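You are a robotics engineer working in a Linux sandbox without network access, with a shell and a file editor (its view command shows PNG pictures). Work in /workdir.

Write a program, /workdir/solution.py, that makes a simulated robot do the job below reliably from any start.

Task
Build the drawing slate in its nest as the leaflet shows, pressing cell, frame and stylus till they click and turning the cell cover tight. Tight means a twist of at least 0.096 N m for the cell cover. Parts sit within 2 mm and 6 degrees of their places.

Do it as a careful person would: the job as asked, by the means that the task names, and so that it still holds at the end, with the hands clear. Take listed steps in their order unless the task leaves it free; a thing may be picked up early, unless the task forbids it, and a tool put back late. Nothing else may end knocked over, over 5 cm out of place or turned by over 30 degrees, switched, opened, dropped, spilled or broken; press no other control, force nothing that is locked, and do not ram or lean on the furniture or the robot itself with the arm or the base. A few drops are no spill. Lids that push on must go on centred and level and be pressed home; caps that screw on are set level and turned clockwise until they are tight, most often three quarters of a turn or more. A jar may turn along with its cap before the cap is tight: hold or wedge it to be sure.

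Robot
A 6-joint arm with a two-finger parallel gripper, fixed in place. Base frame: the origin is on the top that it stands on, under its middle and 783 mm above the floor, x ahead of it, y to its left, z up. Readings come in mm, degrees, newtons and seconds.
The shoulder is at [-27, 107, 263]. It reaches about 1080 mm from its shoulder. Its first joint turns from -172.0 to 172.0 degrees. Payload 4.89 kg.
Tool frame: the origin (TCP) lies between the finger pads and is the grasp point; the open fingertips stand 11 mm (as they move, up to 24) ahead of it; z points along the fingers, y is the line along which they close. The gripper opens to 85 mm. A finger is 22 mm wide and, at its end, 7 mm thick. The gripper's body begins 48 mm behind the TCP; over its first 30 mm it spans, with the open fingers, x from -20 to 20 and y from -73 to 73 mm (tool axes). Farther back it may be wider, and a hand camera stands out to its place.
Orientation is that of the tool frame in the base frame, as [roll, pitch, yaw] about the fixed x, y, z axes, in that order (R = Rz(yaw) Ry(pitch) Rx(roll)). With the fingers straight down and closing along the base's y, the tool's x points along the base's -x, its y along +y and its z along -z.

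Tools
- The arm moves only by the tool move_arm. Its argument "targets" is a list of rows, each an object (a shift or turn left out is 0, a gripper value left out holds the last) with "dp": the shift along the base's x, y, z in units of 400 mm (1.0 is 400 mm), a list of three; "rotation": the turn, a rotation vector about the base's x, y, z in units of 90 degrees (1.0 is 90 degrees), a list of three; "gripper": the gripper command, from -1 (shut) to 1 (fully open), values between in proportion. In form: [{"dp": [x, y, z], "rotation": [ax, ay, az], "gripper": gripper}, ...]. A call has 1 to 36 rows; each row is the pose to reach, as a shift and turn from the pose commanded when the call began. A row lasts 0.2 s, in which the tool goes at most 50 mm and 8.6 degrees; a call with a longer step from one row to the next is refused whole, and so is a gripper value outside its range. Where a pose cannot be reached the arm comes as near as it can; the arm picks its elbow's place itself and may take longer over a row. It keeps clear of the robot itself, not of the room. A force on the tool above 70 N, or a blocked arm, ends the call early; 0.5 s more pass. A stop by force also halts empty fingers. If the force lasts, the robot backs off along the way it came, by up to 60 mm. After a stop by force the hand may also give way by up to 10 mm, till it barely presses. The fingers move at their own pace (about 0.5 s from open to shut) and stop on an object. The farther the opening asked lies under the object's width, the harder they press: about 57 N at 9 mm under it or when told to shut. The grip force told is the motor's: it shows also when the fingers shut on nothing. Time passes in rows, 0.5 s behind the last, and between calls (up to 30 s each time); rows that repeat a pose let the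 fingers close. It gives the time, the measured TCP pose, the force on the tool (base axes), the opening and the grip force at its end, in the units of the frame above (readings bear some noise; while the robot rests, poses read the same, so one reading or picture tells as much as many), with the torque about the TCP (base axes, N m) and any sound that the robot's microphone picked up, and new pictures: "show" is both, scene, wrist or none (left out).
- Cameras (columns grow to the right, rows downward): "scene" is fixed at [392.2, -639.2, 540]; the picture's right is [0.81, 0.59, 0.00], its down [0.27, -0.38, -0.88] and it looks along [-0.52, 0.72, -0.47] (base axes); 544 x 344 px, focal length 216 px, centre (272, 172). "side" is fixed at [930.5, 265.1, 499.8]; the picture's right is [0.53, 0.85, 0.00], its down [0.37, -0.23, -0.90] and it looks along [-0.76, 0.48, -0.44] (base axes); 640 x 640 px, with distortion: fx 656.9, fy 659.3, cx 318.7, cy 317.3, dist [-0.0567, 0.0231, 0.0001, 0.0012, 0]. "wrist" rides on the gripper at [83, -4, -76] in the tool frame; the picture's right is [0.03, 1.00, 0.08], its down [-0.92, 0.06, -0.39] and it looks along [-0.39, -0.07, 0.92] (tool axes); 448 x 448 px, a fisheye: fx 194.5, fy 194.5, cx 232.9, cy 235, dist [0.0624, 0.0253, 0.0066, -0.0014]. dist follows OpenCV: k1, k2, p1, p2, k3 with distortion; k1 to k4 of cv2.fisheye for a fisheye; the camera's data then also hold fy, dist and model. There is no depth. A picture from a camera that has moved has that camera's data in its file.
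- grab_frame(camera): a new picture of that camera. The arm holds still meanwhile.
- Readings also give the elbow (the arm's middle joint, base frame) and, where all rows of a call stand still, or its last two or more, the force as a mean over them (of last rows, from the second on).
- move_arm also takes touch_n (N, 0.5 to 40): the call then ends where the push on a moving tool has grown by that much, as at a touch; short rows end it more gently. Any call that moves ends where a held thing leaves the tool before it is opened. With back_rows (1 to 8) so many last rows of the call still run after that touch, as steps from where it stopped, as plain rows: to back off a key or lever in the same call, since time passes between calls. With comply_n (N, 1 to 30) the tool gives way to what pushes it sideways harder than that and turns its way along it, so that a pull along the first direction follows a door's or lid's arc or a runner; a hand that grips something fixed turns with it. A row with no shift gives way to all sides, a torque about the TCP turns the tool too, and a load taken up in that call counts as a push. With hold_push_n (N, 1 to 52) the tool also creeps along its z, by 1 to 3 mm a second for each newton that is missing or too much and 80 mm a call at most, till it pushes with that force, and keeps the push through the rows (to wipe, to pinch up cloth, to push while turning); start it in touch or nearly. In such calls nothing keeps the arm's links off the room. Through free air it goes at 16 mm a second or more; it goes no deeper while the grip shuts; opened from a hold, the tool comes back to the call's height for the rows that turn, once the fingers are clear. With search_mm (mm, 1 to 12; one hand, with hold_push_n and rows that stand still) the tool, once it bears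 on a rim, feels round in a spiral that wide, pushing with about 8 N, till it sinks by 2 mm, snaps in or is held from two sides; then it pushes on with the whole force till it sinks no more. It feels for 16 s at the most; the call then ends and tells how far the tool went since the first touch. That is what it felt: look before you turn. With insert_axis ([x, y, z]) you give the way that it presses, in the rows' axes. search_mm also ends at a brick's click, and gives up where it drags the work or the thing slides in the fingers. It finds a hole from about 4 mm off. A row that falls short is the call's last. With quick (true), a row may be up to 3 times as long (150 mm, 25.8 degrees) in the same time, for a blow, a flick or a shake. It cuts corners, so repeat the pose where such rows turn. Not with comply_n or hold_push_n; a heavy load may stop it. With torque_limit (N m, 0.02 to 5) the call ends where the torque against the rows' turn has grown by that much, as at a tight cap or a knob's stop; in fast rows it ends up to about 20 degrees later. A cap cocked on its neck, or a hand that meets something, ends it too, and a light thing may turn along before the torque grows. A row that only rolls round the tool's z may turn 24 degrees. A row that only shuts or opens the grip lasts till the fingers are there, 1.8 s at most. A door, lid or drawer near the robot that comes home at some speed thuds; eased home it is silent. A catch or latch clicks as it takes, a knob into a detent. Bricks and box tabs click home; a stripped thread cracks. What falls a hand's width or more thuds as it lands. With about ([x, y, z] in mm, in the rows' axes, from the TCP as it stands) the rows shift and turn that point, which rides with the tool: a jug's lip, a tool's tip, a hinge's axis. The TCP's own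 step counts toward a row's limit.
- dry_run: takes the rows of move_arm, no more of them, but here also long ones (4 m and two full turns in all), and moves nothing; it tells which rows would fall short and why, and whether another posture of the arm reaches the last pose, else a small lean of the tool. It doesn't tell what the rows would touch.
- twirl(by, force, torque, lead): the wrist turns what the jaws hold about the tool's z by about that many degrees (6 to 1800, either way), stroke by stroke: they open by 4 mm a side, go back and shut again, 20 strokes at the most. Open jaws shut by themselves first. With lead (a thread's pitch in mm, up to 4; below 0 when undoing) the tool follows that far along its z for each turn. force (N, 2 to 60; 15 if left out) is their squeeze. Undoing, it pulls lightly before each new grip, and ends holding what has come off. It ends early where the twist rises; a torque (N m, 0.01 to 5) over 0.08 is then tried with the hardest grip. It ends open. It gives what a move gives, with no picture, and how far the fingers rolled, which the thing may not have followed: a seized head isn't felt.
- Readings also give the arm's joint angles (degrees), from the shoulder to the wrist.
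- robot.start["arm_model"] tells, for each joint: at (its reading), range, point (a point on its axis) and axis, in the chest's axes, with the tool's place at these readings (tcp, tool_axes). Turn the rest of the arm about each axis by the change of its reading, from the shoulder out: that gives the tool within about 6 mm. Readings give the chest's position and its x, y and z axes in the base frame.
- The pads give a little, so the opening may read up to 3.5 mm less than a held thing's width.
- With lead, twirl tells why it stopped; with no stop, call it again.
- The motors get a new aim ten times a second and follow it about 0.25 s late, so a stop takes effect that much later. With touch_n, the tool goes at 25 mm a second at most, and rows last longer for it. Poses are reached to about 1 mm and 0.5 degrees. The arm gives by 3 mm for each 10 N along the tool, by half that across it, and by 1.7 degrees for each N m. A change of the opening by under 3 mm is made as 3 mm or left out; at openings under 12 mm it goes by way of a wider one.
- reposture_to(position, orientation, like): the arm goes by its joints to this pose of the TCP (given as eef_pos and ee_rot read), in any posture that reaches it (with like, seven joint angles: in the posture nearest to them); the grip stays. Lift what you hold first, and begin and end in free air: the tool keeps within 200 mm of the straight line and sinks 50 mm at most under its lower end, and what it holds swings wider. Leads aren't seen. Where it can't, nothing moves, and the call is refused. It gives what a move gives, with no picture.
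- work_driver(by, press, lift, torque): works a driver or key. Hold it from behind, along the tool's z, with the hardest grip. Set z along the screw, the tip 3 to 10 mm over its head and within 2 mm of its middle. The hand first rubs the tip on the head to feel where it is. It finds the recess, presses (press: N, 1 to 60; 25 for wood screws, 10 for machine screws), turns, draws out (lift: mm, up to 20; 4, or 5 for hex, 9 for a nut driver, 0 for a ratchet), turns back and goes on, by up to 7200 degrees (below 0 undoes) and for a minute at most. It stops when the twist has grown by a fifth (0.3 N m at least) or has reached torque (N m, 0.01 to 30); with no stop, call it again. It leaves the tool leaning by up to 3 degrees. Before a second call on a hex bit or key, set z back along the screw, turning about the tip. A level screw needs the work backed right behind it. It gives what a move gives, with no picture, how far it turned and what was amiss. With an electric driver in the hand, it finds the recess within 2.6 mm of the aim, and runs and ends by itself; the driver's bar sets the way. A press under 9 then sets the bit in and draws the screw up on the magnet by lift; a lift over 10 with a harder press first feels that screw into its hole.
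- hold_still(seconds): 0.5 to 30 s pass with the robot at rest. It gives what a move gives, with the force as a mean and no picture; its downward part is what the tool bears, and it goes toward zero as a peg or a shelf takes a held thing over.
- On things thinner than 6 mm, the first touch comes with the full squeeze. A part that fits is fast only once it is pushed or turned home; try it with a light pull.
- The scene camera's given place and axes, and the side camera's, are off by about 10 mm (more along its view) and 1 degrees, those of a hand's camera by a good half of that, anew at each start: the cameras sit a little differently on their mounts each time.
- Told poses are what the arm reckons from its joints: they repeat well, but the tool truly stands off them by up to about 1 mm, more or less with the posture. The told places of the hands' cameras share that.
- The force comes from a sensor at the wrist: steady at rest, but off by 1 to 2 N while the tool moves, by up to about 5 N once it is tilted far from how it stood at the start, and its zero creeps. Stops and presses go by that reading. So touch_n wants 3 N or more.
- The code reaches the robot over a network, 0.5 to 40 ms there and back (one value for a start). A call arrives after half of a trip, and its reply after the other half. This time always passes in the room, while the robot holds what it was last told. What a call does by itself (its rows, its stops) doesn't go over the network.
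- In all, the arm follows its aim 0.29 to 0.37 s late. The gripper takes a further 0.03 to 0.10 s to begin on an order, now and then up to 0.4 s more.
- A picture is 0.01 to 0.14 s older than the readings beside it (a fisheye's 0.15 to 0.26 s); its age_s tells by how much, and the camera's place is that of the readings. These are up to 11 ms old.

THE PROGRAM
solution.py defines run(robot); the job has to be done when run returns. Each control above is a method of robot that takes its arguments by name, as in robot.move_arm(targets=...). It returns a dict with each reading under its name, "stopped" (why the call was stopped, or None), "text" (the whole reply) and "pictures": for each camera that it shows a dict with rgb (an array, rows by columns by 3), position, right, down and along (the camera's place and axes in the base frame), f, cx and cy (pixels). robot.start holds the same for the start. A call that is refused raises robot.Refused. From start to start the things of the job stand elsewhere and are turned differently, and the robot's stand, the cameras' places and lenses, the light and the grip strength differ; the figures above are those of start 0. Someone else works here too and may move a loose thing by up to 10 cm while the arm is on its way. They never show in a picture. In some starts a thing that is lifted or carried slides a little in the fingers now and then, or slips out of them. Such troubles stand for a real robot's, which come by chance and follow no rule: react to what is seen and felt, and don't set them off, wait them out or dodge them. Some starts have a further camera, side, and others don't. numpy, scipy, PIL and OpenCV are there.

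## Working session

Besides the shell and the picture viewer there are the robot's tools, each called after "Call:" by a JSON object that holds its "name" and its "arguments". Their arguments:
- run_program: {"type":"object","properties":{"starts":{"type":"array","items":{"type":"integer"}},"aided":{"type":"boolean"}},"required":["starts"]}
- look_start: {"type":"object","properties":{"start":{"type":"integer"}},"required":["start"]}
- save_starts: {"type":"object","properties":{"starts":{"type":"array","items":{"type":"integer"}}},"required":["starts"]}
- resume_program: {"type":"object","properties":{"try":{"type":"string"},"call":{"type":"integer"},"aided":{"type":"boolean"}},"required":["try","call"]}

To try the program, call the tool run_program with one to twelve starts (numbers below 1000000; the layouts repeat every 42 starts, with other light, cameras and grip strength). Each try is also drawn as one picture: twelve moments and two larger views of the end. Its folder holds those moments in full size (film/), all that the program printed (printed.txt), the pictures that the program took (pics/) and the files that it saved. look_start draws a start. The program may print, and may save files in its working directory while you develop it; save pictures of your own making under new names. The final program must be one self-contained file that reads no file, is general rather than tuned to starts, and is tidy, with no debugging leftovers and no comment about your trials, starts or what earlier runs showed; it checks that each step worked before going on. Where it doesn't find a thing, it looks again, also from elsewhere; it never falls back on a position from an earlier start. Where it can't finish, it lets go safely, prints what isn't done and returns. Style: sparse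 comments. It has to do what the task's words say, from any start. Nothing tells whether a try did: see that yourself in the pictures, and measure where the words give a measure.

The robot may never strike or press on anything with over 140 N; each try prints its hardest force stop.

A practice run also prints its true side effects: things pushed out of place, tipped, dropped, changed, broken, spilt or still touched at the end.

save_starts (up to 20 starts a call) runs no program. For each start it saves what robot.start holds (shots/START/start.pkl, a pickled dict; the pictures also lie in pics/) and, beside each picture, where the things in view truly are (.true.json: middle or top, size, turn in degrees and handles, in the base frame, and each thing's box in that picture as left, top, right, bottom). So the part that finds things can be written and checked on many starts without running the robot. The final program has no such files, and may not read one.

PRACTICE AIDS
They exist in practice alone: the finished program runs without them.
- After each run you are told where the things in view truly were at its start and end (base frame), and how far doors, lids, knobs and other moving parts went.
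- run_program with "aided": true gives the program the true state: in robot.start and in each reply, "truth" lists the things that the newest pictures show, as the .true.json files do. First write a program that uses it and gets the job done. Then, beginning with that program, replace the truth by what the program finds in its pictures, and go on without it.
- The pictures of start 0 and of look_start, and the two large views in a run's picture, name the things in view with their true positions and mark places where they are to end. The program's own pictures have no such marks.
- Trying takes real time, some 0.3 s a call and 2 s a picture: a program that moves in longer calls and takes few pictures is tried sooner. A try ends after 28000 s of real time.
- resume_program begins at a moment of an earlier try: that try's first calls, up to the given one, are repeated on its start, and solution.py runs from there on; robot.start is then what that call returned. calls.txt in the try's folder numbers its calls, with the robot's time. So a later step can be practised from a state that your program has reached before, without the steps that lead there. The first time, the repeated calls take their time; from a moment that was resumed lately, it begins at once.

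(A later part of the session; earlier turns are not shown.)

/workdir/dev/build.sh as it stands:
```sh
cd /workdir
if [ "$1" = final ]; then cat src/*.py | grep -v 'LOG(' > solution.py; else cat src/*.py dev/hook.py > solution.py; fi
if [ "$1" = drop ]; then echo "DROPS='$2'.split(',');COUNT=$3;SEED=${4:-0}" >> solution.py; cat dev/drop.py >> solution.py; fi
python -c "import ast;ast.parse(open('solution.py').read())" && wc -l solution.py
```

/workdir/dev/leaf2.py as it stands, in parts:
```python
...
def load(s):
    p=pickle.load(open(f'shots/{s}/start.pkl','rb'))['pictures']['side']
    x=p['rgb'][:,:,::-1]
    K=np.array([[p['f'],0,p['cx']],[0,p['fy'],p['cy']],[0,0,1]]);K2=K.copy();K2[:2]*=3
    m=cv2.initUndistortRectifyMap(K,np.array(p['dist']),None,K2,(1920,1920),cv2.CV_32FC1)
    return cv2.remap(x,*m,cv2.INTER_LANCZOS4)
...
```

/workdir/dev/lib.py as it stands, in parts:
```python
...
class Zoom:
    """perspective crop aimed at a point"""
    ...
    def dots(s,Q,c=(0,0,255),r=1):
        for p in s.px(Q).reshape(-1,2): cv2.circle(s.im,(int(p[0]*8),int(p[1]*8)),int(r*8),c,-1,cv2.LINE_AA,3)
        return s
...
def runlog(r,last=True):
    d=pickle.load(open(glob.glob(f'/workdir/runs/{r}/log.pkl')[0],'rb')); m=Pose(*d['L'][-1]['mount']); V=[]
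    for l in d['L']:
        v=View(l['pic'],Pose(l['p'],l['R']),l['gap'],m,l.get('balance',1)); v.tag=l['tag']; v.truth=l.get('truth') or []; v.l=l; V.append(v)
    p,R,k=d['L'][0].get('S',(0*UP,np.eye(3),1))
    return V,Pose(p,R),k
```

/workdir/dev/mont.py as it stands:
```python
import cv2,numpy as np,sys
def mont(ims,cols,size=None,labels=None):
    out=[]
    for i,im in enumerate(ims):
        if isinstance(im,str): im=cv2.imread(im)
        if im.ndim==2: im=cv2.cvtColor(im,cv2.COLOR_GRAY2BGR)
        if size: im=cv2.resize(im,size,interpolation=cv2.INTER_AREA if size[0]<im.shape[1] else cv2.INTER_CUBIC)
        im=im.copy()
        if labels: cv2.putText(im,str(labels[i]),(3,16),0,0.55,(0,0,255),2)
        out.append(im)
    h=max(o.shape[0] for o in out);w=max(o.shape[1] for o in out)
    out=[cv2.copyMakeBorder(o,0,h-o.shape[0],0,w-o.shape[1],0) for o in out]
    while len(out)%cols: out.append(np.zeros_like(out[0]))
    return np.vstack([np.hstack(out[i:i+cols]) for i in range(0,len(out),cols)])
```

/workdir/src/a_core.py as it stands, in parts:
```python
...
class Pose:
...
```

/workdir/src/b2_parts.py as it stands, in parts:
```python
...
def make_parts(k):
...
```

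```bash
cd /workdir; rm -rf bak/src_088; cp -r src bak/src_088; for r in runs/088_*; do echo "${r##*start} $(grep 'slid in' $r/log.txt | cut -d' ' -f5- | sed 's/slid in//' | tr '\n' ' ') | $(grep 'CHECK cover' $r/log.txt | sed 's/.*cover//' | tr '\n' ' ') | $(grep turned $r/log.txt | tail -1 | awk '{print $6}') | $(grep 'HEIGHT frame' $r/log.txt | sed 's/.*frame//')"; done; grep -h "inspect stylus" runs/088_start8405/log.txt | head -2; grep -B8 -A3 TROUBLE runs/088_start8409/log.txt | cut -c1-150
```

```text
8402  [ 0.74 0.01 -1.31] [-0.3, -0.6, 1.6] [0.01, 0.02, 0.01]  |  [ 0.12 -0.07 2.04] 138.86 0.00  | 1.80 |  0.11 snap
8403  [-0.24 -0.42 -1.12] [-2.1, -0.9, 3.2] [0.01, -0.06, -0.01]  |  [ 0.87 -0.22 1.81] 35.83 0.00  | 1.90 |  0.86 snap
8404  [-0.35 -0.07 -3.26] [-2.2, 0.0, 1.7] [-0.13, -0.1, -0.02]  |  [ 0.07 -0.36 3.13] 134.59 0.00  | 1.70 |  0.24 snap
8405  [-0.29 -0.19 -1.8 ] [0.8, -0.6, 3.2] [-0.02, 0.05, 0.01]  |  [ 0.92 -0.34 1.1 ] -60.24 0.00  | 1.90 |  0.17 snap
8406  [-0.42 0.3 -1.53] [-0.7, -0.7, 3.0] [0.09, -0.05, 0.01]  |  [-0.01 -0.84 0.84] 45.97 0.00  | 1.60 |  0.08 snap
8409  [ 0.3 -0.18 -2. ] [-0.6, -1.1, 3.5] [-0.03, 0.02, -0.01]  |  [ 0.25 -0.09 2.67] -59.16 0.00  | 1.50 |  0.10 snap
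8412  [ 0.4 -0.34 -1.37] [0.2, 0.9, 3.4] [-0.09, 0.01, 0.0]  |  [-0.23 0.19 1.6 ] 15.00 0.00  | 1.70 |  0.48 snap
8423  [-0.68 -0.25 -0.61] [-0.7, -2.0, 3.1] [0.03, 0.0, -0.05]  |  [-0.21 0.21 1.43] 43.81 0.00  | 1.60 |  0.09 snap
8426  |  [-0.46 -0.14 1.77] 15.47 0.00  [-0.58 -0.17 1.44] 15.24 0.00  | 1.60 |  0.36 snap
8427  [-0.74 -0.31 -1.78] [0.3, -0.1, 2.4] [0.02, -0.06, -0.04]  |  [ 0.12 -0.81 1.98] 45.03 0.00  | 1.30 |  0.38 snap
8430  [ 0.16 -0.15 -1.82] [-0.3, 0.6, 2.8] [-0.08, 0.03, -0.01]  |  [ 0.19 -0.12 1.63] 91.63 0.00  | 1.40 |  -0.17 snap
8431  [ 0.46 -0.2 -1.73] [0.7, 0.0, 3.8] [-0.05, 0.16, 0.03]  |  [ 0.2 -0.55 3.09] 105.32 0.00  | 2.10 |  0.10 snap
  937 #102 inspect stylus [-413.19 -56.53 -10.69] -75.41 5.26 [0.67 0.61] False
  979 #106 inspect stylus [-19.53 36.43 16.68] 179.63 0.58 [0.86 0.79] False
  120 #20 inspect magnet [-42.44 -0.08 3.14] -85.58 0.00 [0.67 0.64] False
  120 #20 CHECK magnet [-0.33 -0.08 0.56] -85.58 0.11
  128 #20 press magnet -0.09
  130 #20 HEIGHT magnet -0.09 
  146 #24 inspect magnet [ -84.28 -159.57 6.23] -85.68 10.91 [0.87 0.66] False
  146 #24 choose 5.15 18.95 [ 0. 0. 24.52] lean 0.00 yaw -15.00
  150 #25 pre [ 0.06 -0.02 -0.63] [0.87 0.61 0.7 ]
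  166 #25 grip [ 0.14 0. -0.36] -4.95 0.00
  166 #25 TROUBLE magnet the magnet was not gripped
  174 #27 inspect magnet [ -84.46 -165.04 1.19] -84.95 25.55 [0.78 0.62] False
  174 #27 choose 46.77 18.95 [-1.82 -0.49 26.29] lean 24.00 yaw -75.03
  180 #28 pre [-0.03 -0.12 0.26] [0.79 0.65 0.63]
```

```bash
cd /workdir && grep -B6 -A2 "TROUBLE cover" runs/088_start8426/log.txt | cut -c1-140; for s in 8427 8430; do grep -E "stroke|twist|turned" runs/088_start$s/log.txt | tail -9 | cut -c11-90 | tr '\n' ';'; echo; done; cat > dev/t.py <<'EOF'
import pickle
d=pickle.load(open('runs/088_start8426/log.pkl','rb')); C=d['C']
i=[i for i,c in enumerate(C) if 'left the tool' in (c['stopped'] or '') and 25<c['finger_gap']<32][-1]
for c in C[i-3:i+3]: print(c['time'],c['eef_pos'],c['ee_rot'],c['ft_force'],c['finger_gap'],c['grasp_force'],(c['stopped'] or '')[:50],c['opt'],c['n'])
EOF
python dev/t.py
```

```text
  641 #78 inspect cover [-58.89 -77.55 -5.11] -28.11 14.29 [0.83 0.65] False
  641 #78 choose 12.28 28.55 [ 0. 0. 24.78] lean 0.00 yaw -45.01
  645 #79 pre [-0.03 -0.09 -0.07] [0.81 0.66 0.58]
  651 #79 touched 1.77
  655 #79 grip [ 0.44 -0. -2.12] 0.05 17.80
  672 #79 beside 0.05
  681 #79 TROUBLE cover it slipped out of the fingers
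  699 #82 inspect cover [53.36 15.29 16.05] 15.46 0.00 [0.82 0.29 0.73] False
  699 #82 CHECK cover [-0.46 -0.14 1.77] 15.47 0.00
stroke 61 3.00 26.18 -1.08 [-0.3, 0.6, 1.0] -0.20 -0.30;twist 0.30;twist 0.30;twist 0.20;twist 1.30;twist 1.40;twist 1.50;twist 1.60;turned 69.91 7.25 1.30 ;
twist 0.30;twist 0.10;twist 1.10;twist 1.20;twist 1.20;twist 1.60;twist 1.50;twist 1.60;turned 44.25 6.49 1.40 ;Traceback (most recent call last):
  File "/workdir/dev/t.py", line 3, in <module>
    i=[i for i,c in enumerate(C) if 'left the tool' in (c['stopped'] or '') and 25<c['finger_gap']<32][-1]
      ~~~~~~~~~~~~~~~~~~~~~~~~~~~~~~~~~~~~~~~~~~~~~~~~~~~~~~~~~~~~~~~~~~~~~~~~~~~~~~~~~~~~~~~~~~~~~~~~^^^^
IndexError: list index out of range
```

```bash
cd /workdir && cat > dev/t.py <<'EOF'
from lib import *
d=pickle.load(open('runs/088_start8426/log.pkl','rb')); C=d['C']
for c in C:
    if 671<c['time']<686: print(c['time'],c['eef_pos'],c['ee_rot'],c['ft_force'],c['finger_gap'],c['grasp_force'],(c['stopped'] or '')[:50],c['opt'],c['n'],c['heard'])
V,S,k=runlog('088_start8405'); s=[s for s in pickle.load(open('runs/088_start8405/log.pkl','rb'))['S'] if s['name']=='stylus'][0]
part=make_parts(k)['stylus']; P=Pose(s['p'],s['R'])
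ims=[Zoom(V[i],P.p,130,400,up=P.R[:,1]).dots(P(part.shape.edges[::2,0]),(0,0,255),.4).im[130:270] for i in s['views']]+[Zoom(V[i],P.p,130,400,up=P.R[:,1]).im[130:270] for i in s['views']]
cv2.imwrite('v/a.png',np.vstack([np.hstack(ims[:2]),np.hstack(ims[2:])]))
EOF
python dev/t.py
```

```text
672.4 [64.6, 817.7, 57.9] [-179.8, -0.3, -145.2] [-0.8, 0.2, 0.3] 28.6 17.0  {} 5 None
675.1 [64.3, 817.9, 50.1] [-179.8, -0.3, -145.2] [-0.4, 0.4, 1.3] 28.6 17.8 stopped in row 11: the force on the tool changed b {'touch_n': 3.5} 13 None
676.4 [64.4, 817.9, 50.1] [-179.8, -0.3, -145.2] [-0.5, 0.1, 1.7] 28.6 17.0 stopped in row 4: the force on the tool changed by {'touch_n': 3.5} 6 None
678.3 [64.4, 818.0, 50.1] [-179.8, -0.3, -145.2] [-0.6, -0.2, 3.4] 28.6 17.8  {'hold_push_n': 3} 6 None
680.9 [64.4, 822.9, 52.2] [-179.9, -0.3, -145.2] [-0.7, 0.7, 1.1] 23.5 0.5 stopped in row 11: the held thing left the tool; t {'hold_push_n': 3} 14 None
682.4 [64.3, 822.9, 52.2] [-179.9, -0.3, -145.2] [-0.4, 0.2, 0.1] 29.6 0.0  {} 3 None
683.4 [64.4, 823.1, 66.3] [-179.9, -0.3, -145.2] [-0.4, 0.0, -0.7] 29.6 0.1  {} 2 None
```

View /workdir/v/a.png

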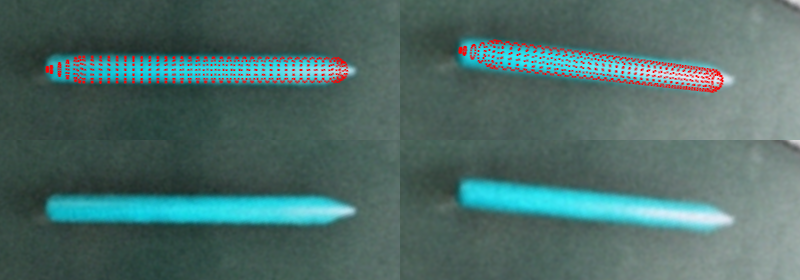

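```bash
cd /workdir && sh dev/build.sh final && python dev/unused.py; awk 'length>120' solution.py; grep -c -E "LOG|truth|open\(|pickle" solution.py
```

```text
1708 solution.py
0
```

Call:
{"name": "run_program", "arguments": {"starts": [8432,8433,8434,8435,8436,8437,8438,8439,8440,8441,12602,12620]}}

```text
start 8432: the program ran to its end; ended at 1147 s after 619 calls; force stops 0; side effects: none; picture: runs/089_start8432/film.png
truly, at the start (base frame, mm): round magnet middle [160.0, 689.0, 12.0], turned 96.0 degrees; round magnet middle [172.0, 785.0, 12.0], turned -103.0 degrees; slate circuit board middle [109.0, 575.0, 12.0], turned -97.0 degrees; erase key middle [34.0, 882.0, 3.0], turned 179.0 degrees; lock slider middle [207.0, 640.0, 5.0], turned -5.0 degrees; screen panel middle [106.0, 465.0, 12.0], turned -123.0 degrees; coin cell middle [171.0, 877.0, 11.0], turned -111.0 degrees; slate frame middle [-70.0, 491.0, 10.0], turned -81.0 degrees; cell cover middle [227.0, 913.0, 3.0], turned 21.0 degrees; stylus middle [8.0, 657.0, 1.0], turned 158.0 degrees; slate parts board middle [73.0, 505.0, 5.0], turned 89.0 degrees; small parts board middle [168.0, 807.0, 3.0], turned 88.0 degrees; slate back middle [24.0, 779.0, 11.0], turned 86.0 degrees
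truly, at the end (base frame, mm): round magnet middle [24.0, 782.0, 9.0], turned -167.0 degrees; round magnet middle [21.0, 741.0, 9.0], turned -24.0 degrees; slate circuit board middle [27.0, 828.0, 13.0], turned 86.0 degrees; erase key middle [44.0, 827.0, 19.0], turned -2.0 degrees; lock slider middle [60.0, 791.0, 15.0], turned 86.0 degrees; screen panel middle [23.0, 762.0, 15.0], turned -94.0 degrees; coin cell middle [12.0, 829.0, 14.0], turned -107.0 degrees; slate frame middle [24.0, 779.0, 19.0], turned 86.0 degrees; cell cover middle [12.0, 830.0, 24.0], turned -33.0 degrees; stylus middle [-12.0, 764.0, 25.0], turned 86.0 degrees; slate back middle [24.0, 779.0, 11.0], turned 86.0 degrees; small parts board middle [168.0, 807.0, 3.0], turned 88.0 degrees; battery middle [-260.0, 618.0, 7.0], turned -90.0 degrees; toy handle number two middle [-272.0, 618.0, 3.0], turned -90.0 degrees; slate parts board middle [73.0, 505.0, 5.0], turned 89.0 degrees; front shell middle [-269.0, 573.0, 7.0], turned 88.0 degrees

start 8433: the program ran to its end; ended at 912 s after 495 calls; force stops 0; side effects: none; picture: runs/089_start8433/film.png
truly, at the start (base frame, mm): round magnet middle [612.0, -396.0, 6.0], turned 163.0 degrees; round magnet middle [698.0, -447.0, 6.0], turned 167.0 degrees; slate circuit board middle [558.0, -242.0, 7.0], turned -20.0 degrees; erase key middle [653.0, -227.0, -3.0], turned -15.0 degrees; lock slider middle [699.0, -502.0, -1.0], turned -108.0 degrees; screen panel middle [457.0, -186.0, 7.0], turned -32.0 degrees; coin cell middle [786.0, -501.0, 5.0], turned -40.0 degrees; slate frame middle [565.0, -124.0, 10.0], turned 169.0 degrees; cell cover middle [697.0, -386.0, -2.0], turned 116.0 degrees; stylus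 middle [476.0, -296.0, 1.0], turned 99.0 degrees
truly, at the end (base frame, mm): round magnet middle [755.0, -322.0, 4.0], turned -124.0 degrees; round magnet middle [719.0, -300.0, 4.0], turned -120.0 degrees; slate circuit board middle [795.0, -346.0, 8.0], turned -30.0 degrees; erase key middle [786.0, -361.0, 13.0], turned -57.0 degrees; lock slider middle [746.0, -359.0, 9.0], turned -31.0 degrees; screen panel middle [737.0, -311.0, 9.0], turned -31.0 degrees; coin cell middle [802.0, -333.0, 9.0], turned 33.0 degrees; slate frame middle [751.0, -320.0, 14.0], turned -31.0 degrees; cell cover middle [803.0, -333.0, 19.0], turned 180.0 degrees; stylus middle [754.0, -281.0, 19.0], turned -30.0 degrees; small parts board middle [720.0, -463.0, -3.0], turned -30.0 degrees; slate back middle [751.0, -320.0, 5.0], turned -31.0 degrees; slate parts board middle [515.0, -179.0, 0.0], turned -32.0 degrees; slate leaflet middle [1020.0, -479.0, 119.0], turned -31.0 degrees; battery middle [736.0, 7.0, 1.0], turned 153.0 degrees; toy handle number two middle [741.0, 17.0, -3.0], turned 153.0 degrees

start 8434: the program ran to its end; ended at 1241 s after 688 calls; force stops 0; side effects: none; picture: runs/089_start8434/film.png
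truly, at the start (base frame, mm): round magnet middle [517.0, -534.0, 10.0], turned -46.0 degrees; round magnet middle [584.0, -596.0, 10.0], turned 137.0 degrees; slate circuit board middle [430.0, -347.0, 10.0], turned 138.0 degrees; erase key middle [675.0, -543.0, 0.0], turned -175.0 degrees; lock slider middle [520.0, -560.0, 9.0], turned 175.0 degrees; screen panel middle [345.0, -274.0, 10.0], turned 155.0 degrees; coin cell middle [658.0, -655.0, 9.0], turned 142.0 degrees; slate frame middle [426.0, -134.0, 7.0], turned -116.0 degrees; cell cover middle [542.0, -473.0, 1.0], turned -172.0 degrees; stylus middle [609.0, -231.0, -2.0], turned 150.0 degrees; slate parts board middle [404.0, -278.0, 3.0], turned -42.0 degrees
truly, at the end (base frame, mm): round magnet middle [668.0, -439.0, 7.0], turned 8.0 degrees; round magnet middle [635.0, -410.0, 7.0], turned 172.0 degrees; slate circuit board middle [705.0, -470.0, 11.0], turned -41.0 degrees; erase key middle [693.0, -483.0, 17.0], turned 31.0 degrees; lock slider middle [653.0, -475.0, 16.0], turned 139.0 degrees; screen panel middle [651.0, -425.0, 13.0], turned 139.0 degrees; coin cell middle [715.0, -458.0, 12.0], turned 171.0 degrees; slate frame middle [664.0, -436.0, 18.0], turned -41.0 degrees; cell cover middle [714.0, -458.0, 22.0], turned -143.0 degrees; stylus middle [674.0, -397.0, 23.0], turned -41.0 degrees; slate back middle [664.0, -436.0, 8.0], turned -41.0 degrees; small parts board middle [605.0, -612.0, 1.0], turned -41.0 degrees; slate parts board middle [403.0, -278.0, 3.0], turned -42.0 degrees; slate leaflet middle [926.0, -636.0, 126.0], turned -42.0 degrees; battery middle [705.0, -112.0, 4.0], turned 143.0 degrees; toy handle number two middle [712.0, -103.0, 0.0], turned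 143.0 degrees
Trying the stylus again: the stylus is no longer there.
Trying the key again: it is no longer seen in its seat.

start 8435: the program ran to its end; ended at 1170 s after 672 calls; force stops 0; side effects: none; picture: runs/089_start8435/film.png
truly, at the start (base frame, mm): round magnet middle [715.0, -573.0, 10.0], turned 143.0 degrees; round magnet middle [630.0, -516.0, 10.0], turned -35.0 degrees; slate circuit board middle [485.0, -311.0, 9.0], turned -41.0 degrees; erase key middle [750.0, -581.0, 6.0], turned -84.0 degrees; lock slider middle [621.0, -444.0, -3.0], turned 143.0 degrees; screen panel middle [385.0, -268.0, 9.0], turned 143.0 degrees; coin cell middle [550.0, -457.0, 9.0], turned -43.0 degrees; slate frame middle [406.0, -146.0, 10.0], turned -29.0 degrees; cell cover middle [535.0, -516.0, 0.0], turned -116.0 degrees; stylus middle [576.0, -304.0, -2.0], turned -128.0 degrees; slate parts board middle [442.0, -256.0, 2.0], turned -26.0 degrees; slate back middle [667.0, -383.0, 7.0], turned -34.0 degrees; small parts board middle [650.0, -530.0, 0.0], turned -35.0 degrees
truly, at the end (base frame, mm): round magnet middle [671.0, -386.0, 6.0], turned -170.0 degrees; round magnet middle [637.0, -362.0, 6.0], turned -49.0 degrees; slate circuit board middle [709.0, -412.0, 10.0], turned -35.0 degrees; erase key middle [699.0, -426.0, 15.0], turned -120.0 degrees; lock slider middle [660.0, -421.0, 12.0], turned -35.0 degrees; screen panel middle [654.0, -374.0, 12.0], turned 145.0 degrees; coin cell middle [718.0, -400.0, 11.0], turned -157.0 degrees; slate frame middle [667.0, -384.0, 16.0], turned -35.0 degrees; cell cover middle [717.0, -400.0, 21.0], turned -129.0 degrees; stylus middle [673.0, -346.0, 21.0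], turned -35.0 degrees; slate back middle [667.0, -384.0, 7.0], turned -35.0 degrees; small parts board middle [650.0, -530.0, 0.0], turned -35.0 degrees; slate parts board middle [442.0, -256.0, 2.0], turned -26.0 degrees; slate leaflet middle [939.0, -555.0, 122.0], turned -38.0 degrees; battery middle [673.0, -57.0, 3.0], turned 150.0 degrees; toy handle number two middle [679.0, -47.0, 0.0], turned 150.0 degrees

start 8436: the program ran to its end; ended at 962 s after 489 calls; force stops 0; side effects: none; picture: runs/089_start8436/film.png
truly, at the start (base frame, mm): round magnet middle [219.0, 729.0, 8.0], turned 84.0 degrees; round magnet middle [240.0, 913.0, 8.0], turned -121.0 degrees; slate circuit board middle [156.0, 558.0, 9.0], turned -94.0 degrees; erase key middle [172.0, 841.0, -1.0], turned -134.0 degrees; lock slider middle [97.0, 684.0, 1.0], turned 84.0 degrees; screen panel middle [129.0, 438.0, 9.0], turned 88.0 degrees; coin cell middle [227.0, 825.0, 7.0], turned 49.0 degrees; slate frame middle [21.0, 480.0, 14.0], turned 81.0 degrees; cell cover middle [280.0, 849.0, 0.0], turned -97.0 degrees; stylus middle [178.0, 687.0, -3.0], turned 12.0 degrees; slate parts board middle [108.0, 493.0, 2.0], turned 78.0 degrees
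truly, at the end (base frame, mm): round magnet middle [85.0, 812.0, 6.0], turned 163.0 degrees; round magnet middle [79.0, 767.0, 6.0], turned -120.0 degrees; slate circuit board middle [90.0, 861.0, 10.0], turned 83.0 degrees; erase key middle [108.0, 858.0, 16.0], turned -69.0 degrees; lock slider middle [124.0, 819.0, 12.0], turned 84.0 degrees; screen panel middle [82.0, 789.0, 12.0], turned 83.0 degrees; coin cell middle [74.0, 862.0, 11.0], turned 45.0 degrees; slate frame middle [84.0, 808.0, 17.0], turned 83.0 degrees; cell cover middle [75.0, 863.0, 22.0], turned 150.0 degrees; stylus middle [45.0, 794.0, 23.0], turned 83.0 degrees; slate back middle [84.0, 808.0, 7.0], turned 83.0 degrees; small parts board middle [232.0, 846.0, -1.0], turned 84.0 degrees; slate parts board middle [108.0, 493.0, 2.0], turned 78.0 degrees; slate leaflet middle [93.0, 1120.0, 124.0], turned 84.0 degrees; battery middle [-207.0, 660.0, 3.0], turned -92.0 degrees; toy handle number two middle [-219.0, 660.0, -1.0], turned -92.0 degrees

start 8437: the program ran to its end; ended at 895 s after 472 calls; force stops 0; side effects: none; picture: runs/089_start8437/film.png
truly, at the start (base frame, mm): round magnet middle [240.0, 783.0, 13.0], turned -113.0 degrees; round magnet middle [252.0, 880.0, 13.0], turned -80.0 degrees; slate circuit board middle [160.0, 598.0, 14.0], turned 102.0 degrees; erase key middle [278.0, 763.0, 5.0], turned -143.0 degrees; lock slider middle [170.0, 707.0, 7.0], turned 142.0 degrees; screen panel middle [150.0, 492.0, 14.0], turned -102.0 degrees; coin cell middle [220.0, 679.0, 13.0], turned -120.0 degrees; slate frame middle [225.0, 444.0, 12.0], turned -114.0 degrees; cell cover middle [265.0, 938.0, 11.0], turned -175.0 degrees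; stylus middle [234.0, 592.0, 8.0], turned 121.0 degrees
truly, at the end (base frame, mm): round magnet middle [83.0, 739.0, 11.0], turned -56.0 degrees; round magnet middle [90.0, 779.0, 11.0], turned -92.0 degrees; slate circuit board middle [97.0, 825.0, 15.0], turned 81.0 degrees; erase key middle [114.0, 822.0, 20.0], turned -93.0 degrees; lock slider middle [126.0, 785.0, 16.0], turned 82.0 degrees; screen panel middle [87.0, 759.0, 16.0], turned -99.0 degrees; coin cell middle [83.0, 827.0, 16.0], turned -174.0 degrees; slate frame middle [89.0, 776.0, 21.0], turned 81.0 degrees; cell cover middle [83.0, 827.0, 25.0], turned -169.0 degrees; stylus middle [53.0, 764.0, 26.0], turned 82.0 degrees; slate back middle [89.0, 776.0, 12.0], turned 81.0 degrees; small parts board middle [237.0, 809.0, 5.0], turned 82.0 degrees; slate parts board middle [125.0, 538.0, 7.0], turned 85.0 degrees; slate leaflet middle [131.0, 1090.0, 127.0], turned 79.0 degrees; front shell middle [-221.0, 596.0, 9.0], turned 83.0 degrees

start 8438: the program ran to its end; ended at 834 s after 455 calls; force stops 0; side effects: none; picture: runs/089_start8438/film.png
truly, at the start (base frame, mm): round magnet middle [722.0, 64.0, 10.0], turned 38.0 degrees; round magnet middle [792.0, 129.0, 10.0], turned 34.0 degrees; slate circuit board middle [618.0, 15.0, 11.0], turned -139.0 degrees; erase key middle [882.0, 111.0, 1.0], turned 118.0 degrees; lock slider middle [751.0, 16.0, 3.0], turned 136.0 degrees; screen panel middle [524.0, -62.0, 11.0], turned -118.0 degrees; coin cell middle [873.0, 193.0, 9.0], turned -141.0 degrees; slate frame middle [518.0, 146.0, 9.0], turned -63.0 degrees; cell cover middle [942.0, 160.0, 2.0], turned -5.0 degrees; stylus middle [408.0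, 86.0, -1.0], turned -115.0 degrees; slate parts board middle [537.0, -3.0, 4.0], turned 43.0 degrees
truly, at the end (base frame, mm): round magnet middle [721.0, 229.0, 8.0], turned 95.0 degrees; round magnet middle [686.0, 200.0, 8.0], turned 73.0 degrees; slate circuit board middle [759.0, 260.0, 12.0], turned 39.0 degrees; erase key middle [770.0, 246.0, 18.0], turned 161.0 degrees; lock slider middle [755.0, 207.0, 14.0], turned -140.0 degrees; screen panel middle [704.0, 215.0, 14.0], turned -140.0 degrees; coin cell middle [749.0, 273.0, 13.0], turned -130.0 degrees; slate frame middle [718.0, 226.0, 19.0], turned 40.0 degrees; cell cover middle [749.0, 273.0, 24.0], turned 17.0 degrees; stylus middle [680.0, 243.0, 25.0], turned 40.0 degrees; small parts board middle [815.0, 145.0, 1.0], turned 39.0 degrees; slate back middle [718.0, 226.0, 10.0], turned 40.0 degrees; slate parts board middle [538.0, -4.0, 4.0], turned 43.0 degrees; slate leaflet middle [960.0, 458.0, 123.0], turned 42.0 degrees; battery middle [405.0, 319.0, 5.0], turned -136.0 degrees; toy handle number two middle [396.0, 327.0, 1.0], turned -136.0 degrees

start 8439: the program ran to its end; ended at 954 s after 517 calls; force stops 0; side effects: none; picture: runs/089_start8439/film.png
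truly, at the start (base frame, mm): round magnet middle [741.0, 37.0, 9.0], turned 14.0 degrees; round magnet middle [831.0, 64.0, 9.0], turned 8.0 degrees; slate circuit board middle [629.0, 85.0, 11.0], turned -6.0 degrees; erase key middle [998.0, 49.0, 0.0], turned -54.0 degrees; lock slider middle [876.0, 159.0, 11.0], turned -53.0 degrees; screen panel middle [507.0, 83.0, 10.0], turned -175.0 degrees; coin cell middle [924.0, 87.0, 8.0], turned 6.0 degrees; slate frame middle [557.0, 240.0, 10.0], turned 118.0 degrees; cell cover middle [876.0, 68.0, 7.0], turned -173.0 degrees; stylus middle [487.0, -16.0, 4.0], turned 169.0 degrees; slate parts board middle [555.0, 118.0, 3.0], turned 3.0 degrees; slate back middle [781.0, 210.0, 9.0], turned 9.0 degrees; small parts board middle [855.0, 65.0, 0.0], turned 14.0 degrees
truly, at the end (base frame, mm): round magnet middle [785.0, 210.0, 7.0], turned 51.0 degrees; round magnet middle [740.0, 203.0, 7.0], turned 74.0 degrees; slate circuit board middle [836.0, 218.0, 12.0], turned 9.0 degrees; erase key middle [838.0, 199.0, 18.0], turned -74.0 degrees; lock slider middle [804.0, 173.0, 14.0], turned -171.0 degrees; screen panel middle [762.0, 206.0, 14.0], turned -171.0 degrees; coin cell middle [833.0, 234.0, 13.0], turned 8.0 degrees; slate frame middle [781.0, 209.0, 19.0], turned 9.0 degrees; cell cover middle [833.0, 234.0, 24.0], turned -133.0 degrees; stylus middle [757.0, 244.0, 24.0], turned 9.0 degrees; slate back middle [781.0, 209.0, 9.0], turned 9.0 degrees; small parts board middle [855.0, 65.0, 0.0], turned 14.0 degrees; slate parts board middle [555.0, 118.0, 3.0], turned 3.0 degrees; slate leaflet middle [1104.0, 271.0, 130.0], turned 8.0 degrees; battery middle [561.0, 451.0, 4.0], turned -167.0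 degrees; toy handle number two middle [558.0, 462.0, 0.0], turned -167.0 degrees

start 8440: the program ran to its end; ended at 997 s after 546 calls; force stops 0; side effects: none; picture: runs/089_start8440/film.png
truly, at the start (base frame, mm): round magnet middle [317.0, 727.0, 16.0], turned -80.0 degrees; round magnet middle [299.0, 831.0, 16.0], turned 114.0 degrees; slate circuit board middle [307.0, 579.0, 17.0], turned -72.0 degrees; erase key middle [275.0, 710.0, 7.0], turned 49.0 degrees; lock slider middle [340.0, 846.0, 9.0], turned -43.0 degrees; screen panel middle [336.0, 460.0, 16.0], turned -90.0 degrees; coin cell middle [270.0, 931.0, 15.0], turned 99.0 degrees; slate frame middle [184.0, 437.0, 18.0], turned 77.0 degrees; cell cover middle [264.0, 775.0, 7.0], turned 125.0 degrees; stylus middle [404.0, 463.0, 15.0], turned 96.0 degrees; front shell middle [-63.0, 492.0, 10.0], turned 104.0 degrees; toy handle number two middle [-78.0, 533.0, 6.0], turned -74.0 degrees; battery middle [-67.0, 537.0, 10.0], turned -74.0 degrees; foam tray middle [-356.0, 277.0, 25.0], turned -75.0 degrees; foam tray middle [-421.0, 520.0, 25.0], turned -75.0 degrees
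truly, at the end (base frame, mm): round magnet middle [162.0, 774.0, 13.0], turned -61.0 degrees; round magnet middle [172.0, 730.0, 13.0], turned 140.0 degrees; slate circuit board middle [152.0, 824.0, 18.0], turned 102.0 degrees; erase key middle [170.0, 828.0, 24.0], turned 91.0 degrees; lock slider middle [198.0, 794.0, 20.0], turned -78.0 degrees; screen panel middle [167.0, 751.0, 20.0], turned -78.0 degrees; coin cell middle [136.0, 820.0, 19.0], turned 102.0 degrees; slate frame middle [163.0, 770.0, 25.0], turned 102.0 degrees; cell cover middle [136.0, 820.0, 30.0], turned 132.0 degrees; stylus middle [130.0, 744.0, 30.0], turned 102.0 degrees; slate back middle [163.0, 770.0, 15.0], turned 102.0 degrees; small parts board middle [291.0, 853.0, 6.0], turned 102.0 degrees; slate parts board middle [287.0, 494.0, 9.0], turned 104.0 degrees; slate leaflet middle [86.0, 1088.0, 133.0], turned 102.0 degrees; toy handle number two middle [-78.0, 533.0, 6.0], turned -74.0 degrees; front shell middle [-63.0, 492.0, 10.0], turned 104.0 degrees
truly, parts that move: toy handle number two power button slides from 0 (shut) to 1 (open) mm: -0 at the start, -0 to -0 on the way, -0 at the end
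Trying the frame again: it slipped out of the fingers.

start 8441: the program ran to its end; ended at 928 s after 500 calls; force stops 0; side effects: none; picture: runs/089_start8441/film.png
truly, at the start (base frame, mm): round magnet middle [250.0, 738.0, 7.0], turned 53.0 degrees; round magnet middle [274.0, 916.0, 7.0], turned -97.0 degrees; slate circuit board middle [173.0, 631.0, 8.0], turned -105.0 degrees; erase key middle [267.0, 683.0, -3.0], turned -127.0 degrees; lock slider middle [295.0, 716.0, 0.0], turned -95.0 degrees; screen panel middle [157.0, 511.0, 8.0], turned 97.0 degrees; coin cell middle [262.0, 826.0, 6.0], turned -109.0 degrees; slate frame middle [65.0, 459.0, 7.0], turned 113.0 degrees; cell cover middle [259.0, 870.0, 4.0], turned 141.0 degrees; stylus middle [102.0, 680.0, 5.0], turned -94.0 degrees
truly, at the end (base frame, mm): round magnet middle [120.0, 818.0, 5.0], turned 134.0 degrees; round magnet middle [113.0, 771.0, 5.0], turned 180.0 degrees; slate circuit board middle [128.0, 871.0, 9.0], turned 81.0 degrees; erase key middle [147.0, 867.0, 15.0], turned -168.0 degrees; lock slider middle [162.0, 825.0, 11.0], turned -99.0 degrees; screen panel middle [117.0, 795.0, 11.0], turned 82.0 degrees; coin cell middle [112.0, 873.0, 10.0], turned -84.0 degrees; slate frame middle [119.0, 814.0, 16.0], turned 81.0 degrees; cell cover middle [112.0, 873.0, 21.0], turned 144.0 degrees; stylus middle [78.0, 801.0, 22.0], turned 81.0 degrees; slate back middle [119.0, 814.0, 6.0], turned 81.0 degrees; small parts board middle [269.0, 847.0, -2.0], turned 81.0 degrees; slate parts board middle [127.0, 565.0, 0.0], turned 81.0 degrees; slate leaflet middle [160.0, 1139.0, 127.0], turned 81.0 degrees; toy handle number two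 middle [-189.0, 678.0, -3.0], turned -95.0 degrees; front shell middle [-192.0, 634.0, 0.0], turned 83.0 degrees

start 12602: the program ran to its end; ended at 988 s after 545 calls; force stops 0; side effects: none; picture: runs/089_start12602/film.png
truly, at the start (base frame, mm): round magnet middle [469.0, -509.0, 15.0], turned 115.0 degrees; round magnet middle [624.0, -648.0, 15.0], turned -49.0 degrees; slate circuit board middle [432.0, -404.0, 15.0], turned 132.0 degrees; erase key middle [613.0, -310.0, 5.0], turned 75.0 degrees; lock slider middle [640.0, -601.0, 2.0], turned 142.0 degrees; screen panel middle [353.0, -319.0, 15.0], turned 128.0 degrees; coin cell middle [549.0, -578.0, 14.0], turned 155.0 degrees; slate frame middle [476.0, -217.0, 17.0], turned -92.0 degrees; cell cover middle [603.0, -701.0, 5.0], turned -35.0 degrees; stylus middle [256.0, -386.0, 2.0], turned 150.0 degrees; front shell middle [626.0, -90.0, 8.0], turned -38.0 degrees; toy handle number two middle [662.0, -116.0, 4.0], turned 144.0 degrees; battery middle [656.0, -125.0, 8.0], turned 144.0 degrees; foam tray middle [726.0, 257.0, 22.0], turned 143.0 degrees; foam tray middle [926.0, 105.0, 22.0], turned 142.0 degrees
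truly, at the end (base frame, mm): round magnet middle [619.0, -453.0, 12.0], turned 123.0 degrees; round magnet middle [585.0, -424.0, 12.0], turned -140.0 degrees; slate circuit board middle [658.0, -485.0, 16.0], turned -42.0 degrees; erase key middle [646.0, -499.0, 22.0], turned 95.0 degrees; lock slider middle [604.0, -490.0, 18.0], turned 140.0 degrees; screen panel middle [602.0, -438.0, 18.0], turned 140.0 degrees; coin cell middle [669.0, -473.0, 17.0], turned 169.0 degrees; slate frame middle [616.0, -450.0, 23.0], turned -40.0 degrees; cell cover middle [668.0, -473.0, 28.0], turned -11.0 degrees; stylus middle [626.0, -410.0, 28.0], turned -40.0 degrees; slate back middle [616.0, -450.0, 13.0], turned -40.0 degrees; small parts board middle [566.0, -594.0, 5.0], turned -40.0 degrees; slate parts board middle [409.0, -332.0, 8.0], turned -46.0 degrees; slate leaflet middle [872.0, -655.0, 134.0], turned -40.0 degrees; battery middle [656.0, -125.0, 8.0], turned 144.0 degrees; toy handle number two middle [662.0, -116.0, 4.0], turned 144.0 degrees
Trying the slider again: something is in the way beside the slider.

start 12620: the program ran to its end; ended at 1021 s after 576 calls; force stops 0; side effects: none; picture: runs/089_start12620/film.png
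truly, at the start (base frame, mm): round magnet middle [928.0, 195.0, 9.0], turned -133.0 degrees; round magnet middle [850.0, 126.0, 9.0], turned 27.0 degrees; slate circuit board middle [642.0, 36.0, 10.0], turned 21.0 degrees; erase key middle [727.0, 105.0, 1.0], turned -66.0 degrees; lock slider middle [643.0, 169.0, -2.0], turned 134.0 degrees; screen panel middle [560.0, -42.0, 10.0], turned -136.0 degrees; coin cell middle [777.0, 44.0, 9.0], turned -124.0 degrees; slate frame middle [614.0, 61.0, 14.0], turned 120.0 degrees; cell cover middle [802.0, 42.0, 7.0], turned 159.0 degrees; stylus middle [582.0, -111.0, 4.0], turned 12.0 degrees; battery middle [417.0, 309.0, 4.0], turned -134.0 degrees; toy handle number two middle [409.0, 316.0, 1.0], turned -134.0 degrees; front shell middle [380.0, 283.0, 5.0], turned 44.0 degrees; slate back middle [733.0, 225.0, 9.0], turned 42.0 degrees; slate parts board middle [573.0, 12.0, 3.0], turned 40.0 degrees; front shell middle [601.0, 530.0, 5.0], turned 35.0 degrees
truly, at the end (base frame, mm): round magnet middle [736.0, 227.0, 7.0], turned -89.0 degrees; round magnet middle [705.0, 199.0, 7.0], turned 83.0 degrees; slate circuit board middle [771.0, 258.0, 11.0], turned 41.0 degrees; erase key middle [783.0, 245.0, 17.0], turned -96.0 degrees; lock slider middle [769.0, 208.0, 13.0], turned 42.0 degrees; screen panel middle [720.0, 213.0, 13.0], turned -138.0 degrees; coin cell middle [762.0, 270.0, 12.0], turned -125.0 degrees; slate frame middle [733.0, 225.0, 18.0], turned 42.0 degrees; cell cover middle [761.0, 270.0, 22.0], turned 42.0 degrees; stylus middle [697.0, 239.0, 23.0], turned 42.0 degrees; slate back middle [733.0, 225.0, 9.0], turned 42.0 degrees; small parts board middle [870.0, 140.0, 1.0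], turned 45.0 degrees; slate parts board middle [573.0, 14.0, 3.0], turned 41.0 degrees; slate leaflet middle [972.0, 464.0, 120.0], turned 41.0 degrees; toy handle number two middle [409.0, 316.0, 1.0], turned -134.0 degrees; front shell middle [601.0, 530.0, 5.0], turned 35.0 degrees
```

```bash
cd /workdir && ls runs | tail -15 && ls runs/089_start8434 && cat runs/089_start8434/printed.txt && wc -l src/*.py && cat dev/endcheck.py
```

```text
088_start8427
088_start8430
088_start8431
089_start12602
089_start12620
089_start8432
089_start8433
089_start8434
089_start8435
089_start8436
089_start8437
089_start8438
089_start8439
089_start8440
089_start8441
calls.txt
film
film.png
pics
printed.txt
solution.py
Trying the stylus again: the stylus is no longer there.
Trying the key again: it is no longer seen in its seat.
  228 src/a_core.py
  158 src/b1_fit.py
  204 src/b2_parts.py
  152 src/b3_spot.py
  185 src/c_arm.py
  259 src/d1_bench.py
  545 src/d2_job.py
 1731 total
import numpy as np,glob,json,cv2
# back(x y z yaw); magnet; magnet; board+yaw; key; slider+yaw; screen+yaw; cell; frame+yaw; cover; stylus+yaw
D={301:"727 -357 6 -33;730 -359 4;696 -337 4;769 -384 8 -33;760 -398 14;720 -395 10 -33;713 -348 10 147;777 -372 9;727 -357 15 -33;777 -372 19;731 -319 20 -33",
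304:"840 135 4 7;844 136 2;804 130 2;889 141 6 7;891 124 12;860 102 8 7;824 133 8 -173;888 156 7;840 135 12 7;887 156 17;819 167 18 8",
306:"172 753 11 100;171 757 9;179 711 9;162 808 14 99;181 811 20;209 776 15 -80;175 734 15 100;146 806 15;172 753 20 100;146 806 26;137 727 26 100",
310:"-3 784 13 88;-2 788 11;-4 742 11;-1 839 15 89;18 839 21;37 800 17 -89;-3 766 17 -91;-18 840 17;-3 784 22 88;-17 840 27;-41 766 28 89",
311:"843 -49 7 -6;847 -49 5;803 -44 5;895 -54 9 -7;893 -71 15;855 -87 11 174;826 -47 11 -6;897 -39 10;843 -49 16 -6;896 -39 21;829 -11 21 -6",
313:"26 820 8 82;26 824 7;20 783 7;32 869 11 83;49 867 16;63 830 13 82;23 803 13 82;18 871 12;26 820 17 82;18 871 22;-10 808 22 82",
318:"635 -506 6 -38;637 -508 5;604 -481 5;675 -537 9 -37;665 -551 15;624 -544 11 142;621 -494 11 -38;685 -525 10;635 -506 16 -38;685 -526 20;643 -467 21 -38",
322:"703 266 6 41;706 269 4;674 239 4;743 300 9 42;755 286 14;740 248 10 41;690 254 10 41;732 311 10;703 266 15 41;732 312 20;666 281 21 42",
323:"817 110 6 2;821 110 4;775 109 4;872 111 9 2;873 92 15;835 71 11 -179;797 110 11 2;872 128 10;817 110 16 2;872 128 21;797 148 22 1",
326:"24 779 11 86;24 783 9;21 742 9;27 830 13 86;43 829 19;60 792 15 -94;22 763 15 -94;12 831 14;24 779 19 86;13 830 24;-11 765 25 86",
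331:"89 776 12 81;89 780 11;84 739 11;97 825 15 81;113 822 20;126 786 16 81;87 760 16 -99;82 828 16;89 776 21 81;82 827 25;53 765 26 82",
334:"163 769 15 102;162 774 13;171 729 13;152 823 18 103;170 827 24;197 794 20 -78;167 752 20 -78;136 819 19;163 769 25 102;136 820 30;130 743 30 102"}
S=np.array([(4,0,-1.6),(-40,0,-1.6),(53,0,2.6),(53,-18.2,8.4),(16,-37.8,4.4),(-18,0,4.4),(53,15.5,3.7),(0,0,9.2),(53,15.5,14),(-18,36,14.7)])
ims=[]
for s,t in D.items():
    r=[list(map(float,x.split())) for x in t.split(';')]; b=np.array(r[0][:3]); a=np.radians(r[0][3])
    R=np.array([[np.cos(a),-np.sin(a),0],[np.sin(a),np.cos(a),0],[0,0,1]])
    P=(np.array([x[:3] for x in r[1:]])-b)@R; k=(P*S).sum()/(S*S).sum(); e=P-k*S
    yaw=[(r[i][3]-r[0][3]+p/2)%p-p/2 for i,p in((3,360),(5,180),(6,180),(8,360),(10,360))]
    print(s,'k %.2f  worst xy %.1f  z %.1f  yaw %.0f'%(k,np.hypot(*e[:,:2].T).max(),abs(e[:,2]).max(),np.abs(yaw).max()))
    f=sorted(glob.glob(f'runs/073_start{s}/pics/*wrist.png'),key=lambda f:int(f.split('/')[-1].split('_')[0]))[-1]
    j=json.load(open(f[:-3]+'json')); v=np.array([j['right'],j['down'],j['along']])@(b+[0,0,10]-j['position'])
    th=np.arctan2(np.hypot(*v[:2]),v[2]); u=v[:2]/np.hypot(*v[:2])*th*j['f']*(1+.06*th*th)+[j['cx'],j['cy']]
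    im=cv2.resize(cv2.getRectSubPix(cv2.imread(f),(180,180),tuple(map(float,u))),(270,270),interpolation=cv2.INTER_CUBIC)
    cv2.putText(im,str(s),(3,16),0,.6,(255,255,255),2); ims.append(im)
cv2.imwrite('v/a.png',np.vstack([np.hstack(ims[i:i+4]) for i in (0,4,8)])); print(list(j))
```

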